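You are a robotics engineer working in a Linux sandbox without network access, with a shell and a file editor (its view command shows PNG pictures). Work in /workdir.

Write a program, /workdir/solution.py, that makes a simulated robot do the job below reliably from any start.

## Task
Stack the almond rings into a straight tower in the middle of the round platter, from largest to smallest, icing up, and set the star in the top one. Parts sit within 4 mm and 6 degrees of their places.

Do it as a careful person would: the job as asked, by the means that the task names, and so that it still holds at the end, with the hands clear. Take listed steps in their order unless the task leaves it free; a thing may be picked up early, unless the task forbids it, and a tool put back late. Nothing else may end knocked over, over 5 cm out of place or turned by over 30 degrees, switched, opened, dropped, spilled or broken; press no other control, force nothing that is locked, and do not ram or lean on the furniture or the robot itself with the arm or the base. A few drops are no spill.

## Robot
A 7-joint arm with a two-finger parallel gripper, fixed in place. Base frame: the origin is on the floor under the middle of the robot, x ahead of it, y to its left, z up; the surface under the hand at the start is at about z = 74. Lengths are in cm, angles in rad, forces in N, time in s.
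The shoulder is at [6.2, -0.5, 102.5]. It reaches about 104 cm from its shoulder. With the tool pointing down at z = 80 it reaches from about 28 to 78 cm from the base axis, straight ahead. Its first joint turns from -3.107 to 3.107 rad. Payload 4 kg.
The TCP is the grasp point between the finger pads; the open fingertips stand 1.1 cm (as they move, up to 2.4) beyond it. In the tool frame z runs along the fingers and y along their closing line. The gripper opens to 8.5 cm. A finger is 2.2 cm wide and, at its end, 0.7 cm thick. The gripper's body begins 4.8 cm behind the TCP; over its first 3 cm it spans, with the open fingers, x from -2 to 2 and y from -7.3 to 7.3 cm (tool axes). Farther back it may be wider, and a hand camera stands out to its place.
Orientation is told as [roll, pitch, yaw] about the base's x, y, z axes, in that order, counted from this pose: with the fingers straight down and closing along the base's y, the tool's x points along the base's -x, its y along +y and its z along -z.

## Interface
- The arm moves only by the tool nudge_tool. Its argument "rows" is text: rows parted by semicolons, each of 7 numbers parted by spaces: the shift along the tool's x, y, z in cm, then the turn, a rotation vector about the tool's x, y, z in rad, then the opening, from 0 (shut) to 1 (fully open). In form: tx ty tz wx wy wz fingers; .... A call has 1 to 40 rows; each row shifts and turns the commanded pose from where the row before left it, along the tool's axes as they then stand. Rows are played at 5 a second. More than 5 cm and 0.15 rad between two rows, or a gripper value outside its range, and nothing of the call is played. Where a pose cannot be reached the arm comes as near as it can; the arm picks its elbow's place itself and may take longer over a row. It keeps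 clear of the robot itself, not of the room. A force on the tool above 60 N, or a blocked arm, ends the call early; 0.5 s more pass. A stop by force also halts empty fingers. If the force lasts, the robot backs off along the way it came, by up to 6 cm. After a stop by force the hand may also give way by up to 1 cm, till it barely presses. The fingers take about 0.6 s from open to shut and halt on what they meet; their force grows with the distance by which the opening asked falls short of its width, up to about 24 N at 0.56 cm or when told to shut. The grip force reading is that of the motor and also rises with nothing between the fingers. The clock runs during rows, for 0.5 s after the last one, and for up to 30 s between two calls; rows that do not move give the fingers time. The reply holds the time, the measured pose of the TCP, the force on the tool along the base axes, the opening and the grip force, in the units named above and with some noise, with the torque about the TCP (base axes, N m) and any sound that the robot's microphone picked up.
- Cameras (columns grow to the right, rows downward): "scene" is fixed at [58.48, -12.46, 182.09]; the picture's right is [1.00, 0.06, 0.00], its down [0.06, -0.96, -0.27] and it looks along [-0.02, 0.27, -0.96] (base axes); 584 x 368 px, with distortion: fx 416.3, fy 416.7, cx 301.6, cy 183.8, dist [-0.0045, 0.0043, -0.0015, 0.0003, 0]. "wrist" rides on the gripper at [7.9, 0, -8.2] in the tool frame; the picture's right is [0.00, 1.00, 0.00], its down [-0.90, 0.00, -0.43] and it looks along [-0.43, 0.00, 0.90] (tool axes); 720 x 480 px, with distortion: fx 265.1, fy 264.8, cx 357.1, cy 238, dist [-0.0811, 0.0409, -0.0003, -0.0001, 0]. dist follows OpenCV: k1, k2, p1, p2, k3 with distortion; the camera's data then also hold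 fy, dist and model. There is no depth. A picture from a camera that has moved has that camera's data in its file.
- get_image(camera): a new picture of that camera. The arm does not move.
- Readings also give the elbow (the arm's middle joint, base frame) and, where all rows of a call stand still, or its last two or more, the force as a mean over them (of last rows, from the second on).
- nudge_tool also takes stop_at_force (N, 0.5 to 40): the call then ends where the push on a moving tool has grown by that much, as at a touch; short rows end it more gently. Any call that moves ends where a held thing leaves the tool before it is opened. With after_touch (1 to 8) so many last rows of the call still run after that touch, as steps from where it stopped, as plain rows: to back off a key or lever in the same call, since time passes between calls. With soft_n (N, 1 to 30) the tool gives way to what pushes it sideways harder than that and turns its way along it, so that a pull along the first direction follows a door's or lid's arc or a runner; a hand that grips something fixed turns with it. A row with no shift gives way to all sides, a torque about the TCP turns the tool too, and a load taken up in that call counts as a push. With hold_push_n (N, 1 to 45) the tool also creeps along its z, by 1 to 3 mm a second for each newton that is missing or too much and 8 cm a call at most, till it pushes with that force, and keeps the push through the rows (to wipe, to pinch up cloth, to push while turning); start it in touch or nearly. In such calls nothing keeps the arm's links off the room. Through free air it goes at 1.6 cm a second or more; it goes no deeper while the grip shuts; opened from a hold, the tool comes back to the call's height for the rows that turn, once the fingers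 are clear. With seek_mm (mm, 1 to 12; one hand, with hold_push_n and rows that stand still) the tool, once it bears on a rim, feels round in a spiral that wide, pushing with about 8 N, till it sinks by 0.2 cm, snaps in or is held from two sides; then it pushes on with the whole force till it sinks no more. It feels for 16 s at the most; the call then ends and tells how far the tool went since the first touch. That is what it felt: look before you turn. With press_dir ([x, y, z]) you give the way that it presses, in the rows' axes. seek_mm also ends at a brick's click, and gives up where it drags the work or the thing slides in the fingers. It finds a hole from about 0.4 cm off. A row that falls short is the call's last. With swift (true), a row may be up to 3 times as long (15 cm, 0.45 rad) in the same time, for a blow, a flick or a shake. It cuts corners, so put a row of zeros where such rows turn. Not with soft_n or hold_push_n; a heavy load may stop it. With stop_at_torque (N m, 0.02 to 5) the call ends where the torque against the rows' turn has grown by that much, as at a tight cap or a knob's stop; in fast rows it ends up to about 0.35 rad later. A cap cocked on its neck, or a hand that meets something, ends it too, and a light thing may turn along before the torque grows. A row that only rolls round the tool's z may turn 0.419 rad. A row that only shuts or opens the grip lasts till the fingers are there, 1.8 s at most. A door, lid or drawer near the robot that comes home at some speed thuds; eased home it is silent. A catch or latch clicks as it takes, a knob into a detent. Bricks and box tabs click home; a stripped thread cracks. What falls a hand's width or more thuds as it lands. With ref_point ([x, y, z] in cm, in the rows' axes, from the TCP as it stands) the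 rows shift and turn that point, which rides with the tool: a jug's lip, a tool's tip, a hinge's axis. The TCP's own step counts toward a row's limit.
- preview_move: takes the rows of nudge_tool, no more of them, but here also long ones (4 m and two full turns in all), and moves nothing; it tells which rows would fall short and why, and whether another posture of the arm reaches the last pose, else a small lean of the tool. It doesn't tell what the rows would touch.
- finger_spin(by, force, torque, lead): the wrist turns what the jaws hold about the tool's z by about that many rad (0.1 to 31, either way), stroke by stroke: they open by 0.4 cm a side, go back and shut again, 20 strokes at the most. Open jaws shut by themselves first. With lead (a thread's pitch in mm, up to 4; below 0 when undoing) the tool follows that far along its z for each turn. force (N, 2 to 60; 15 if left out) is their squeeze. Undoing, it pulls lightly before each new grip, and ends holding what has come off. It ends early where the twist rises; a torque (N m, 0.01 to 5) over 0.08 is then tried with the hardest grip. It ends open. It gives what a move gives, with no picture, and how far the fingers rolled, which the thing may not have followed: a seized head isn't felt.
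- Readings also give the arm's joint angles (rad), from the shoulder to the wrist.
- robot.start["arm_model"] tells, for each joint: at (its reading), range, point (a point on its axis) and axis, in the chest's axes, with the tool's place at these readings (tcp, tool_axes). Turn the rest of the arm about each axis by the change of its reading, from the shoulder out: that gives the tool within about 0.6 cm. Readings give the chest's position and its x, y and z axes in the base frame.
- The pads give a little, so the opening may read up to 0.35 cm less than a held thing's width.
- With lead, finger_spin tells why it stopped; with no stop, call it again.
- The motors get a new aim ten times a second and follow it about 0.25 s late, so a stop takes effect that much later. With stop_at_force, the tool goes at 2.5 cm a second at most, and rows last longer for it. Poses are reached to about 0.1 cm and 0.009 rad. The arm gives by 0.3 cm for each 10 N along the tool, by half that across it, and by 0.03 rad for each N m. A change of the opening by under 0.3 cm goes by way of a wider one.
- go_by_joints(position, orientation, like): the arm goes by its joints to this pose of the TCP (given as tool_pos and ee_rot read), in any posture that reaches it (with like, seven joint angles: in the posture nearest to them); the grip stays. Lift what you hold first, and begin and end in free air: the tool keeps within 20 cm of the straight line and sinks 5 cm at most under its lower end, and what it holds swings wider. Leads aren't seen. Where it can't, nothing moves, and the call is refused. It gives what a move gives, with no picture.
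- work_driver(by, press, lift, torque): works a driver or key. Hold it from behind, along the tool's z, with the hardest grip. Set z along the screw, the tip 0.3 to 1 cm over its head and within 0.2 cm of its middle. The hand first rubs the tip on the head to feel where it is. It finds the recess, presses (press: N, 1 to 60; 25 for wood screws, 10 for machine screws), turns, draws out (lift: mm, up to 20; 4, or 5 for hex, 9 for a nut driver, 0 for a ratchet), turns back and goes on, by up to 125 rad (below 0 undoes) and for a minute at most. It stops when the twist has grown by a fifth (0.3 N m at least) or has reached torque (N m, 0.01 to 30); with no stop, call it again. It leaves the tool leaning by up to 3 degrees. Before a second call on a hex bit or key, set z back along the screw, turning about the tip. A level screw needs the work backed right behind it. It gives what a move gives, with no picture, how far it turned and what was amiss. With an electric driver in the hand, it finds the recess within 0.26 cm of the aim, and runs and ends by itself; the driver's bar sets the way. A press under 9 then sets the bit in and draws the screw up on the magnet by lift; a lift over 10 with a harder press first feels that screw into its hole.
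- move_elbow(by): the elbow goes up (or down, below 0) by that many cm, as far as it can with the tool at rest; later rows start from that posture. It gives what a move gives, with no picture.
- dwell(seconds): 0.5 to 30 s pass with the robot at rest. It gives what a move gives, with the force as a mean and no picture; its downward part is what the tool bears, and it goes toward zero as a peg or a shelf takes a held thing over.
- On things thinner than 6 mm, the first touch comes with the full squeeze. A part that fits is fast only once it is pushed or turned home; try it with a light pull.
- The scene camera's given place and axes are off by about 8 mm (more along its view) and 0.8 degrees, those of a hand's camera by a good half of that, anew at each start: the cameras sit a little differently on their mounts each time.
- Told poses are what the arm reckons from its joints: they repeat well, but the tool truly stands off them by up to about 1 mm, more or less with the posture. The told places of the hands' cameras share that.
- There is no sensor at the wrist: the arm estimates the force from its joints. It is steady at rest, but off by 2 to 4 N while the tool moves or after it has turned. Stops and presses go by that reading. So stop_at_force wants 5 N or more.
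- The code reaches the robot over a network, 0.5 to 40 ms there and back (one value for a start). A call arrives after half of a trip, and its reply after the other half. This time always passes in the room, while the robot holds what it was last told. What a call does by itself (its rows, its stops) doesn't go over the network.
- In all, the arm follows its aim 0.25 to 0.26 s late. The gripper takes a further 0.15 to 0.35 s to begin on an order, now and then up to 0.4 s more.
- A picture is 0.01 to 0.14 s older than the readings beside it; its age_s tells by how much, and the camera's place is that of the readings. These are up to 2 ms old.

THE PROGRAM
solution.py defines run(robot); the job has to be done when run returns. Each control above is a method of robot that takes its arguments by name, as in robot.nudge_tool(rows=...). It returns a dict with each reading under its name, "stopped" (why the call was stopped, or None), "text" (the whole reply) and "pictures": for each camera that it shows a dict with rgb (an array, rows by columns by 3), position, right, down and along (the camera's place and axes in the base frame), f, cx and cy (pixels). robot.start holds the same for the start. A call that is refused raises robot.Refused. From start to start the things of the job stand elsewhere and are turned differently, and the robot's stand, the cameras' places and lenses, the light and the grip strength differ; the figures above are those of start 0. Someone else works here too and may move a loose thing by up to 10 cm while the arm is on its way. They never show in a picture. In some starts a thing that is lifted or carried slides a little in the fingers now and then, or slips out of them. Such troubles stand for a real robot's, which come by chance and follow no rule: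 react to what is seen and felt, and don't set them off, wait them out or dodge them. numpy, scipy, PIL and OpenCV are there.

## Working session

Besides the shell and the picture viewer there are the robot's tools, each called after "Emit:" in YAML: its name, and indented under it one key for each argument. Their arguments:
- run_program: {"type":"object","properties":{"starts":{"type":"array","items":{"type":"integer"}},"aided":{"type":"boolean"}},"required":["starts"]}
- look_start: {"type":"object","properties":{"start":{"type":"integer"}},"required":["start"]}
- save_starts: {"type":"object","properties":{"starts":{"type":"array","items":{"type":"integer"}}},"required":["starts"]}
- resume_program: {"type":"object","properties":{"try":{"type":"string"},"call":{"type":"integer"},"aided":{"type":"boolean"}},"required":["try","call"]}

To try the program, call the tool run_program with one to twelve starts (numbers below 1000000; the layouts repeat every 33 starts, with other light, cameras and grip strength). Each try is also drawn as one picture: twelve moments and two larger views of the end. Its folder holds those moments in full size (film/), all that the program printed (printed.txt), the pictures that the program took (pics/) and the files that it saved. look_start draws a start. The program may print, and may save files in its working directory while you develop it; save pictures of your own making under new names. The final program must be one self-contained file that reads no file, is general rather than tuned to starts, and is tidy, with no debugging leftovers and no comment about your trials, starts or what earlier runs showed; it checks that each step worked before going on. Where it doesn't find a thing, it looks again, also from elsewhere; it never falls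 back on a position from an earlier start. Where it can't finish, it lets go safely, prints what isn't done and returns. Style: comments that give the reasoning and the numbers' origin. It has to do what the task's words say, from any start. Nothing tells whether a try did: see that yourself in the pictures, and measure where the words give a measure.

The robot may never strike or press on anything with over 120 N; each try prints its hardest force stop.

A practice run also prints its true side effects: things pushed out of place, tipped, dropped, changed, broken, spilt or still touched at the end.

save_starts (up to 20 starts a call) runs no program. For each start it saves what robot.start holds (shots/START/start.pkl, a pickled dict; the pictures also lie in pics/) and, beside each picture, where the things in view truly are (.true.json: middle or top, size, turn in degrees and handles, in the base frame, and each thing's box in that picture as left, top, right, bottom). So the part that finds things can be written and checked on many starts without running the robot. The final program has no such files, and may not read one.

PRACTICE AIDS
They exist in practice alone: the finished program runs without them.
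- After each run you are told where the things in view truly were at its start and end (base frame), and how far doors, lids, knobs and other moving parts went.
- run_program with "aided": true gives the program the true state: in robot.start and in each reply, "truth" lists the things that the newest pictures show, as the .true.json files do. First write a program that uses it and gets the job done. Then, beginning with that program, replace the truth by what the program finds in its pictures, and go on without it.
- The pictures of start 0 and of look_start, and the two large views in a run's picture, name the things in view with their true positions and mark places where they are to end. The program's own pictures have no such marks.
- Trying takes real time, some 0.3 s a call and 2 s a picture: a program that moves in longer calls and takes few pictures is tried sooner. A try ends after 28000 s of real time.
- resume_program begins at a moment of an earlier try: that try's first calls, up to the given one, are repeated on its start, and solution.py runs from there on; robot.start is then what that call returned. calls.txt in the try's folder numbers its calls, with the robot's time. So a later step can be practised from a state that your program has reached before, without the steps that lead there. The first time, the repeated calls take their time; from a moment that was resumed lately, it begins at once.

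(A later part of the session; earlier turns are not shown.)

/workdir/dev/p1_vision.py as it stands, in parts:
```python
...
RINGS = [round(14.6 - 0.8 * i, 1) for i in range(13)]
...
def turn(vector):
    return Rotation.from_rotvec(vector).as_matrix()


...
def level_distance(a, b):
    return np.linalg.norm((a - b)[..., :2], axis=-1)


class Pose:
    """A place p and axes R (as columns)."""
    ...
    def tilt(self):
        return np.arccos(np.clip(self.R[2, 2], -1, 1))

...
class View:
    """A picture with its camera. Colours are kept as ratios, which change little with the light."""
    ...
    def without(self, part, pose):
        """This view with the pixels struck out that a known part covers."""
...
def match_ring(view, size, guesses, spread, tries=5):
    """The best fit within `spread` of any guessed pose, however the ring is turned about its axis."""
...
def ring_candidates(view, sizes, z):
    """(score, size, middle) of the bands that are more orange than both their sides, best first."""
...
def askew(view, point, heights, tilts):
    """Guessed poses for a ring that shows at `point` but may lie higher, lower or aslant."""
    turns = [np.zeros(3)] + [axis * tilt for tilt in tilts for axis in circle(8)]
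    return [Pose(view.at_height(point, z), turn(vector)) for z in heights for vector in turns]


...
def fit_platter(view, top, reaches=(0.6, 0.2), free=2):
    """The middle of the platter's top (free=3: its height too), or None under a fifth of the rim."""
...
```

View /workdir/start0/pics/000_scene.png

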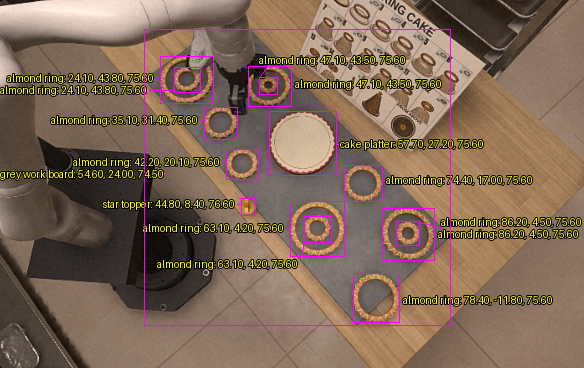

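View /workdir/runs/006_start8/film.png

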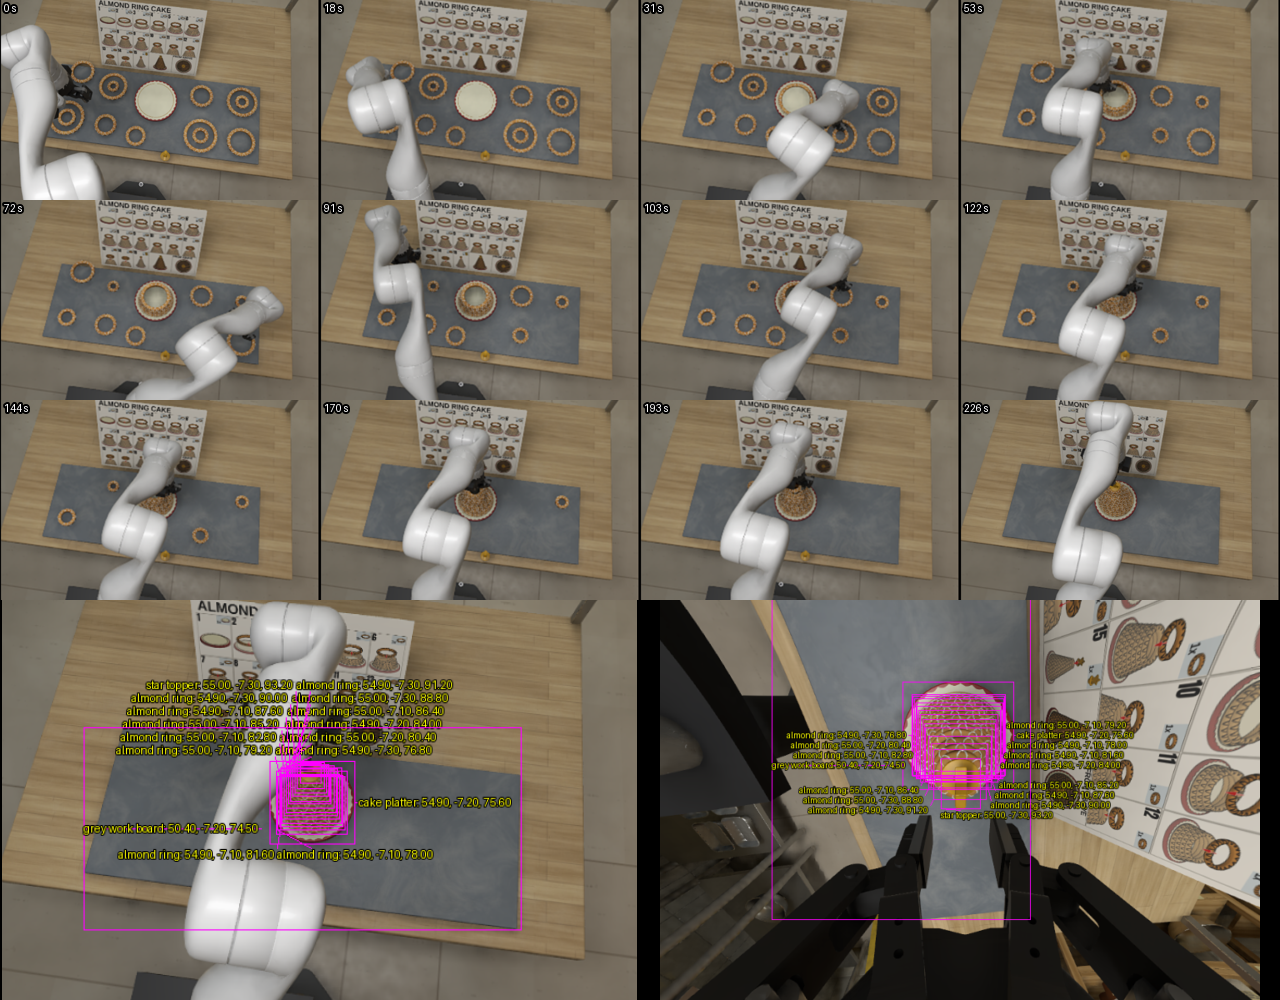

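```bash
cd /workdir; head -60 runs/006_start8/printed.txt; tail -5 runs/006_start8/calls.txt; ls runs/006_start8; python3 -c "
import pickle
st=pickle.load(open('shots/0/start.pkl','rb'))
print(st.keys()); print(st['arm_model']); print({k:v for k,v in st['pictures']['wrist'].items() if k!='rgb'})"
```

```text
  survey 15 t 3.7 z 101.53 err [-0.03 -0.03 -0.07]  [-0.7, -2.5, 1.2] 8.52 [-0.23  0.29 -0.1   1.62  0.03  1.24  1.18]
  survey 11 t 6.4 z 105.47 err [-0.04  0.04 -0.13]  [-0.1, -1.8, -0.3] 8.52 [-0.16  0.01 -0.    1.87 -0.01  0.96  0.01]
  survey 12 t 9.4 z 97.48 err [-0.06  0.01 -0.12]  [-0.4, -0.5, 4.2] 8.52 [-0.07  0.32  0.1   1.71 -0.04  1.12 -1.16]
===== 14.6 h 0.14 lean -0.0 1 span 47.3
  to 16 t 13.2 z 81.55 err [-0.07  0.07 -0.06]  [-2.7, -0.7, 2.9] 3.0 [ 0.28  0.7  -0.36  1.73  0.33  0.77 -0.14]
pre 14.6 [42.8, 28.3, 75.6] 0 -90.0
   1 t 13.9 z 79.07 err [-0.06 -0.01 -0.04]  [-1.6, 0.1, 0.4] 3.0 [ 0.28  0.74 -0.36  1.75  0.37  0.72 -0.17]
  down 3 t 15.0 z 77.58 err [ 0.01  0.   -0.03]  [1.0, -1.7, 2.3] 3.0 [ 0.29  0.77 -0.34  1.76  0.38  0.68 -0.18]
  grip 1 t 16.3 z 77.58 err [ 0.01  0.   -0.03]  [0.2, -0.2, 2.5] 1.32 [ 0.29  0.77 -0.34  1.76  0.38  0.68 -0.18]
shut 14.6 [43.1, 28.6, 75.6] 0 -94.0
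  lift 2 t 17.3 z 81.55 err [-0.03  0.02 -0.06]  [0.7, -0.4, 1.1] 0.0 [ 0.27  0.7  -0.38  1.74  0.34  0.77 -0.16]
lift 14.6 [43.1, 28.3, 75.6] 0 -93.0
MISSED
===== 14.6 h 0.14 lean -0.0 1 span 47.5
  to 3 t 18.5 z 81.61 err [-0.05  0.04  0.  ]  [0.3, -1.3, 0.5] 3.0 [ 0.27  0.7  -0.37  1.73  0.34  0.78 -0.15]
pre 14.6 [43.1, 28.3, 75.6] 0 -93.0
   1 t 19.2 z 79.06 err [-0.03  0.08 -0.05]  [-0.1, -1.7, 1.5] 3.0 [ 0.28  0.75 -0.35  1.74  0.36  0.72 -0.16]
  down 3 t 20.3 z 77.53 err [-0.04  0.03 -0.08]  [1.1, -1.0, 0.4] 3.0 [ 0.29  0.77 -0.34  1.75  0.37  0.68 -0.17]
  grip 1 t 21.4 z 77.55 err [-0.03  0.03 -0.06]  [1.2, 0.0, -0.3] 1.2 [ 0.29  0.77 -0.34  1.75  0.37  0.68 -0.17]
shut 14.6 [43.4, 28.6, 75.6] 0 -96.0
  lift 2 t 22.3 z 81.55 err [-0.04 -0.04 -0.06]  [2.4, 1.1, -2.9] 1.2 [ 0.27  0.7  -0.37  1.73  0.34  0.78 -0.14]
lift 14.6 [43.5, 28.5, 79.6] 0 -97.0
in hand [ 0.53 -6.47  1.96]
  carry 12 t 25.3 z 81.75 err [ 0.05 -0.04 -0.01]  [-1.4, 0.5, -0.2] 1.2 [-0.4   0.73 -0.21  1.61  0.2   0.82  0.11]
over 14.6 [54.9, -7.2, 79.8] 0 -134.0
in hand [ 0.51 -6.52  1.9 ]
  set 6 t 27.0 z 78.78 err [ 0.   -0.06 -0.02]  [1.2, 1.1, -1.0] 1.2 [-0.4   0.78 -0.2   1.63  0.21  0.75  0.1 ]
set 14.6 [54.9, -7.3, 76.8] 0 -134.0
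  grip 1 t 28.1 z 78.79 err [ 0.   -0.06 -0.01]  [1.0, 0.9, -0.5] 2.59 [-0.4   0.78 -0.2   1.63  0.21  0.75  0.1 ]
   3 t 29.2 z 85.81 err [0.05 0.05 0.01]  [2.1, 1.0, -1.5] 2.59 [-0.43  0.67 -0.26  1.57  0.2   0.92  0.1 ]
after 14.6 [54.9, -7.3, 76.8] 0 -134.0
error [ 0.  -0.1  0. ]
===== 13.8 h -0.13 lean -0.0 -1 span 46.3
  to 6 t 31.1 z 81.63 err [ 0.04 -0.08  0.02]  [0.8, 1.2, -2.4] 3.0 [-0.56  0.65 -0.08  1.78  0.07  0.72 -0.2 ]
pre 13.8 [42.5, -27.2, 75.6] 0 -53.0
   1 t 31.8 z 79.03 err [ 0.03 -0.05 -0.08]  [-0.5, 1.5, 0.4] 3.0 [-0.56  0.69 -0.07  1.79  0.07  0.66 -0.2 ]
  down 3 t 32.9 z 77.52 err [-0.   -0.07 -0.09]  [2.1, -0.6, 0.3] 3.0 [-0.55  0.72 -0.06  1.8   0.08  0.62 -0.2 ]
  grip 1 t 34.0 z 77.51 err [ 0.01 -0.08 -0.1 ]  [1.3, -0.9, -0.6] 1.15 [-0.55  0.72 -0.06  1.8   0.08  0.62 -0.2 ]
shut 13.8 [42.6, -27.2, 75.6] 0 -52.0
  lift 2 t 34.9 z 81.59 err [ 0.04  0.04 -0.02]  [2.4, -1.2, -3.1] 1.15 [-0.56  0.65 -0.07  1.78  0.06  0.72 -0.19]
lift 13.8 [42.6, -27.1, 79.7] 0 -52.0
in hand [0.01 6.06 1.89]
  carry 8 t 37.8 z 82.87 err [-0.02 -0.06 -0.02]  [0.4, -0.5, -2.8] 1.15 [-0.12  0.7  -0.14  1.6   0.12  0.84 -0.35]
over 13.8 [54.9, -7.3, 80.9] 0 -31.0
in hand [0.03 6.1  1.97]
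  set 6 t 40.3 z 80.02 err [0.09 0.05 0.  ]  [0.8, -2.0, -0.2] 1.15 [-0.12  0.75 -0.15  1.62  0.15  0.78 -0.38]
set 13.8 [55.0, -7.1, 78.1] 0 -31.0
  grip 1 t 41.4 z 80.01 err [ 0.04 -0.06 -0.01]  [0.5, 0.2, 2.7] 2.59 [-0.13  0.75 -0.15  1.62  0.15  0.78 -0.37]
   3 t 42.7 z 87.04 err [0.07 0.04 0.02]  [0.5, -1.7, 0.7] 2.59 [-0.13  0.65 -0.17  1.55  0.13  0.95 -0.35]
after 13.8 [54.9, -7.1, 78.0] 0 -31.0
error [0.  0.1 0. ]
===== 13.0 h -0.08 lean -0.0 -1 span 69.0
  to 11 t 45.6 z 81.61 err [ 0.13 -0.03  0.  ]  [3.1, -0.8, -0.3] 3.0 [-0.61  1.14 -0.03  0.66  0.03  1.34 -0.09]
pre 13.0 [59.0, -43.3, 75.6] 0 -16.0
   1 t 46.5 z 79.07 err [ 0.11  0.06 -0.04]  [0.9, -0.6, 1.3] 3.0 [-0.61  1.17 -0.03  0.69  0.02  1.28 -0.09]
  down 3 t 47.6 z 77.58 err [ 0.11  0.03 -0.03]  [0.1, 1.2, -0.5] 3.0 [-0.61  1.18 -0.02  0.7   0.02  1.25 -0.09]
  grip 1 t 48.9 z 77.62 err [0.1  0.01 0.01]  [-0.5, 0.8, -0.9] 1.44 [-0.61  1.18 -0.02  0.7   0.02  1.26 -0.09]
shut 13.0 [59.0, -43.1, 75.6] 0 -17.0
  lift 2 t 49.9 z 81.62 err [ 0.19 -0.01  0.01]  [1.0, -0.4, -2.6] 1.44 [-0.61  1.14 -0.02  0.66  0.02  1.34 -0.09]
lift 13.0 [59.1, -43.1, 79.6] 0 -17.0
246 223.3 s nudge_tool
247 223.3 s get_image
248 224.4 s nudge_tool
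249 225.5 s nudge_tool
250 225.5 s get_image
calls.txt
film
film.png
log.pkl
pics
printed.txt
solution.py
dict_keys(['stopped', 'text', 'time', 'tool_pos', 'ee_rot', 'contact_force', 'wrist_torque', 'gripper_width', 'grasp_force', 'joint angles', 'elbow', 'chest position', 'chest axes', 'pictures', 'arm_model'])
{'at': [0.47578, 0.45745, -0.23475, 1.39714, 0.10699, 1.29852, 2.42618], 'range': [[-3.05433, 3.05433], [-2.19911, 2.19911], [-3.05433, 3.05433], [0.03491, 2.53073], [-3.05433, 3.05433], [-2.04204, 2.04204], [-3.05433, 3.05433]], 'point': [[6.0, 0.0, -12.84], [6.25, -0.48, 0.0], [14.8, 3.21, 18.87], [22.66, 7.96, 37.81], [37.41, 21.62, 32.29], [45.1, 28.33, 29.45], [45.1, 28.35, 12.71]], 'axis': [[0.0, 0.0, 1.0], [-0.458, 0.889, 0.0], [-0.3927, -0.2023, -0.8972], [-0.6309, 0.769, 0.1027], [-0.727, -0.6322, 0.268], [-0.6562, 0.7546, -0.0002], [-0.0008, -0.0004, 1.0]], 'slides': [False, False, False, False, False, False, False], 'tcp': [45.11, 28.36, -1.5], 'tool_axes': [[-1.0, -0.0004, -0.0008], [-0.0004, 1.0, 0.0004], [0.0008, 0.0004, -1.0]]}
{'position': array([ 37.36,  28.37, 109.21]), 'right': array([-7.e-04,  1.e+00,  8.e-04]), 'down': array([9.014e-01, 3.000e-04, 4.331e-01]), 'along': array([ 0.4331,  0.001 , -0.9014]), 'f': 265.1, 'cx': 357.1, 'cy': 238.0, 'fy': 264.8, 'dist': array([-0.0811,  0.0409, -0.0003, -0.0001,  0.    ]), 'model': 'radial', 'age_s': 0.017}
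```

```bash
cd /workdir; grep -n -i "touch\|stop_at_force" runs/00[45]_start3/solution.py | head; grep -i "touch" runs/00[45]_start3/printed.txt | head; cat > dev/t7.py <<'E'
import sys,pickle,time,json; sys.path.insert(0,'dev'); sys.path.insert(0,'.')
from p1_vision import *
import p1_vision as V
print({tuple(np.round(pickle.load(open(f'shots/{s}/start.pkl','rb'))['chest position'],0)) for s in range(33)})
MT=pickle.load(open('dev/mt.pkl','rb'))
good=[];bad=[];top=[];plat=[]
for s in (1,27,32,8):
    L=pickle.load(open(f'runs/006_start{s}/log.pkl','rb')); m=Pose(MT[s][:3],turn(MT[s][3:]))
    for e in L:
        T={t['size'][0]:t for t in e['truth']}
        if e['tag'] in ('survey','pre'):
            v=View(e['pic'],m); sizes=[d for d in RINGS if e['d'] is None or d<=e['d']]
            for sc,size,point in ring_candidates(v,sizes,75.6):
                f=match_ring(v,size,[Pose(point)],0.4,2)
                if f.match<.72: f=max(f,match_ring(v,size,askew(v,point,[74.6,75.4],[.14]),.4,3),key=lambda f:f.match)
                if f.match<.6: continue
                row=(f.match,f.seen,np.linalg.norm(f.pose.p-v.camera.p),f.pose.p[2]-75.6,f.pose.tilt(),size,sc)
                (good if size in T and np.linalg.norm(f.pose.p-T[size]['centre'])<.7 else bad).append(row)
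        if e['tag']=='over' and e['d']>4:
            v=View(e['pic'],m); d=e['d']; c=np.array(T[d]['centre']); w=v.without(d,Pose(c))
            p=fit_platter(w,np.r_[T[18.]['centre'][:2],76.2]+[.2,.1,0]); plat.append(9 if p is None else level_distance(p,np.array(T[18.]['centre'])))
            if d<14.5:
                d2=round(d+.8,1); c2=np.array(T[d2]['centre']); f=match_ring(w,d2,[Pose(c2+[.1,.1,0])],.4)
                top.append('%.1f:%.2f/%.2f/%.2f'%(d2,f.match,f.seen,9 if f.pose is None else np.linalg.norm(f.pose.p-c2)))
pickle.dump((good,bad),open('dev/gb.pkl','wb'))
np.set_printoptions(precision=2,suppress=True,linewidth=150)
good=np.array(good);bad=np.array(bad); print(len(good),len(bad)); print(np.percentile(good,[0,5,25,50,75,100],axis=0))
print(bad[(bad[:,0]>.7)&(bad[:,1]>.5)]); print(' '.join(top)); print(np.array(plat))
E
time python3 dev/t7.py
```

```text
runs/005_start3/solution.py:32:        a.go(spot+Z*6,g=g);a.go(spot+Z*3.2); a.go(spot+Z*0.8,step=0.2,stop_at_force=5,tag='touch'); print(a.r['text'][:200].replace('\n','|'))
runs/005_start3/printed.txt:touch 13 t 13.9 z 77.36 err [-0.05 -0.01  1.56] [0.002 0.001 0.002] stopped in row 8: the force on the tool changed by as much as was asked; the commanded pose now lies on the row's line, as far along as the tool got [2.5, 0.5, 0.4] 0.0 18.9 [ 0.88  0.84  0.35  1.57 -0.36  0.8   0.19]
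runs/005_start3/printed.txt:touch 13 t 18.5 z 78.55 err [-0.02 -0.02  2.75] [-0.002 -0.001 -0.001] stopped in row 3: the force on the tool changed by as much as was asked; the commanded pose now lies on the row's line, as far along as the tool got [-0.8, 0.4, 1.9] 2.6 0.0 [ 0.88  0.82  0.35  1.56 -0.34  0.83  0.17]
runs/005_start3/printed.txt:touch 13 t 24.2 z 78.08 err [0.12 0.1  1.08] [ 0.003 -0.001  0.   ] stopped in row 9: the force on the tool changed by as much as was asked; the commanded pose now lies on the row's line, as far along as the tool got [-0.5, 0.6, 5.5] 6.0 0.0 [ 0.73  0.99  0.35  1.17 -0.34  1.03  0.22]
runs/005_start3/printed.txt:touch 13 t 31.0 z 77.24 err [-0.01 -0.06  0.24] [-0.002 -0.001 -0.   ] None [0.0, 0.2, 3.8] 8.52 1.0 [ 0.73  1.    0.34  1.18 -0.33  1.01  0.21]
{(np.float64(0.0), np.float64(0.0), np.float64(102.0))}
252 249
[[ 0.61  0.22 15.49 -0.44  0.    5.    0.12]
 [ 0.7   0.39 16.15 -0.18  0.    5.    0.16]
 [ 0.85  0.7  17.67 -0.07  0.    6.6   0.26]
 [ 0.92  0.92 27.15 -0.02  0.01  9.    0.3 ]
 [ 0.97  1.   44.86  0.11  0.01 11.4   0.32]
 [ 1.    1.   57.18  0.53  0.15 14.6   0.35]]
[[ 0.73  0.59 37.61  0.38  0.15  8.2   0.23]
 [ 0.75  1.   41.31  0.82  0.02  8.2   0.23]
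 [ 0.73  0.72 42.27 -0.61  0.03 13.    0.23]
 [ 0.76  0.54 23.29 -0.17  0.07  8.2   0.26]
 [ 0.78  0.62 36.01 -0.53  0.01  8.2   0.19]
 [ 0.74  0.57 49.35 -0.4   0.24  5.8   0.17]
 [ 0.73  0.54 40.13  0.58  0.11  5.8   0.17]
 [ 0.82  1.   45.07  0.46  0.01  6.6   0.29]
 [ 0.75  0.71 57.75 -0.55  0.03 13.8   0.19]
 [ 0.78  0.78 41.63 -0.95  0.03 13.    0.25]
 [ 0.73  0.67 51.48 -0.04  0.04 11.4   0.21]
 [ 0.75  0.55 26.65 -0.18  0.04 11.4   0.24]
 [ 0.74  0.62 35.35 -0.15  0.02  8.2   0.19]
 [ 0.78  0.63 34.31 -0.23  0.01 10.6   0.2 ]
 [ 0.77  0.63 34.29 -0.21  0.01 10.6   0.12]
 [ 0.7   0.63 19.82  0.03  0.07  9.8   0.3 ]
 [ 0.71  0.58 37.4   0.15  0.18  9.    0.11]
 [ 0.75  0.58 21.19 -0.13  0.06  9.    0.26]
 [ 0.73  0.6  25.97 -0.43  0.03  8.2   0.25]
 [ 0.75  1.   55.96  0.54  0.   13.    0.26]
 [ 0.73  0.85 42.36 -0.94  0.04 13.    0.23]
 [ 0.79  0.55 27.22  0.01  0.03  9.8   0.26]
 [ 0.77  0.5  28.22 -0.22  0.02 11.4   0.22]
 [ 0.74  0.8  42.7  -0.95  0.04 13.    0.26]
 [ 0.75  0.53 24.39 -0.33  0.03 11.4   0.23]
 [ 0.73  0.52 40.87  0.21  0.13 10.6   0.14]
 [ 0.71  0.53 24.91 -0.4   0.04  8.2   0.25]]
14.6:0.92/0.49/0.04 13.8:0.94/0.57/0.08 13.0:0.94/0.55/0.05 12.2:0.92/0.57/0.09 11.4:0.96/0.57/0.04 10.6:0.98/0.62/0.07 9.8:0.96/0.62/0.07 9.0:1.00/0.59/0.07 8.2:0.95/0.66/0.06 7.4:1.00/0.64/0.07 6.6:0.99/0.65/0.05 5.8:0.97/0.61/0.06 14.6:0.94/0.47/0.10 13.8:0.98/0.42/0.10 13.0:0.98/0.48/0.07 12.2:0.94/0.55/0.09 11.4:0.98/0.52/0.09 10.6:0.96/0.54/0.07 9.8:0.94/0.59/0.04 9.0:0.95/0.53/0.08 8.2:0.99/0.54/0.08 7.4:0.96/0.62/0.09 6.6:0.95/0.57/0.11 5.8:0.95/0.59/0.07 14.6:0.89/0.48/0.08 13.8:0.97/0.33/0.11 13.0:0.98/0.61/0.08 12.2:0.94/0.57/0.04 11.4:0.99/0.60/0.05 10.6:0.97/0.44/0.05 9.8:0.94/0.62/0.11 9.0:0.94/0.64/0.05 8.2:0.95/0.69/0.20 7.4:0.92/0.67/0.23 6.6:0.00/0.00/9.00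 5.8:0.97/0.65/0.21 14.6:0.94/0.46/0.11 13.8:0.90/0.52/0.06 13.0:0.96/0.48/0.07 12.2:0.96/0.48/0.10 11.4:0.98/0.48/0.10 10.6:0.92/0.57/0.08 9.8:0.93/0.56/0.15 9.0:0.98/0.58/0.03 8.2:0.95/0.66/0.10 7.4:0.96/0.20/0.09 7.4:0.93/0.66/0.07 6.6:0.96/0.63/0.19 5.8:0.95/0.59/0.02
[0.03 0.03 0.03 0.04 0.04 0.02 0.05 0.02 0.02 0.03 0.04 0.04 0.05 0.04 0.1  0.09 0.05 0.1  0.07 0.1  0.06 0.09 0.08 0.06 0.09 0.08 0.09 0.03 0.07
 0.05 0.04 0.09 0.06 0.1  0.09 0.15 0.19 0.12 0.07 0.06 0.12 0.12 0.05 0.08 0.07 0.17 0.07 0.05 0.07 0.1  0.1  0.22 0.02]
real	3m53.936s
user	3m31.206s
sys	0m0.823s
```

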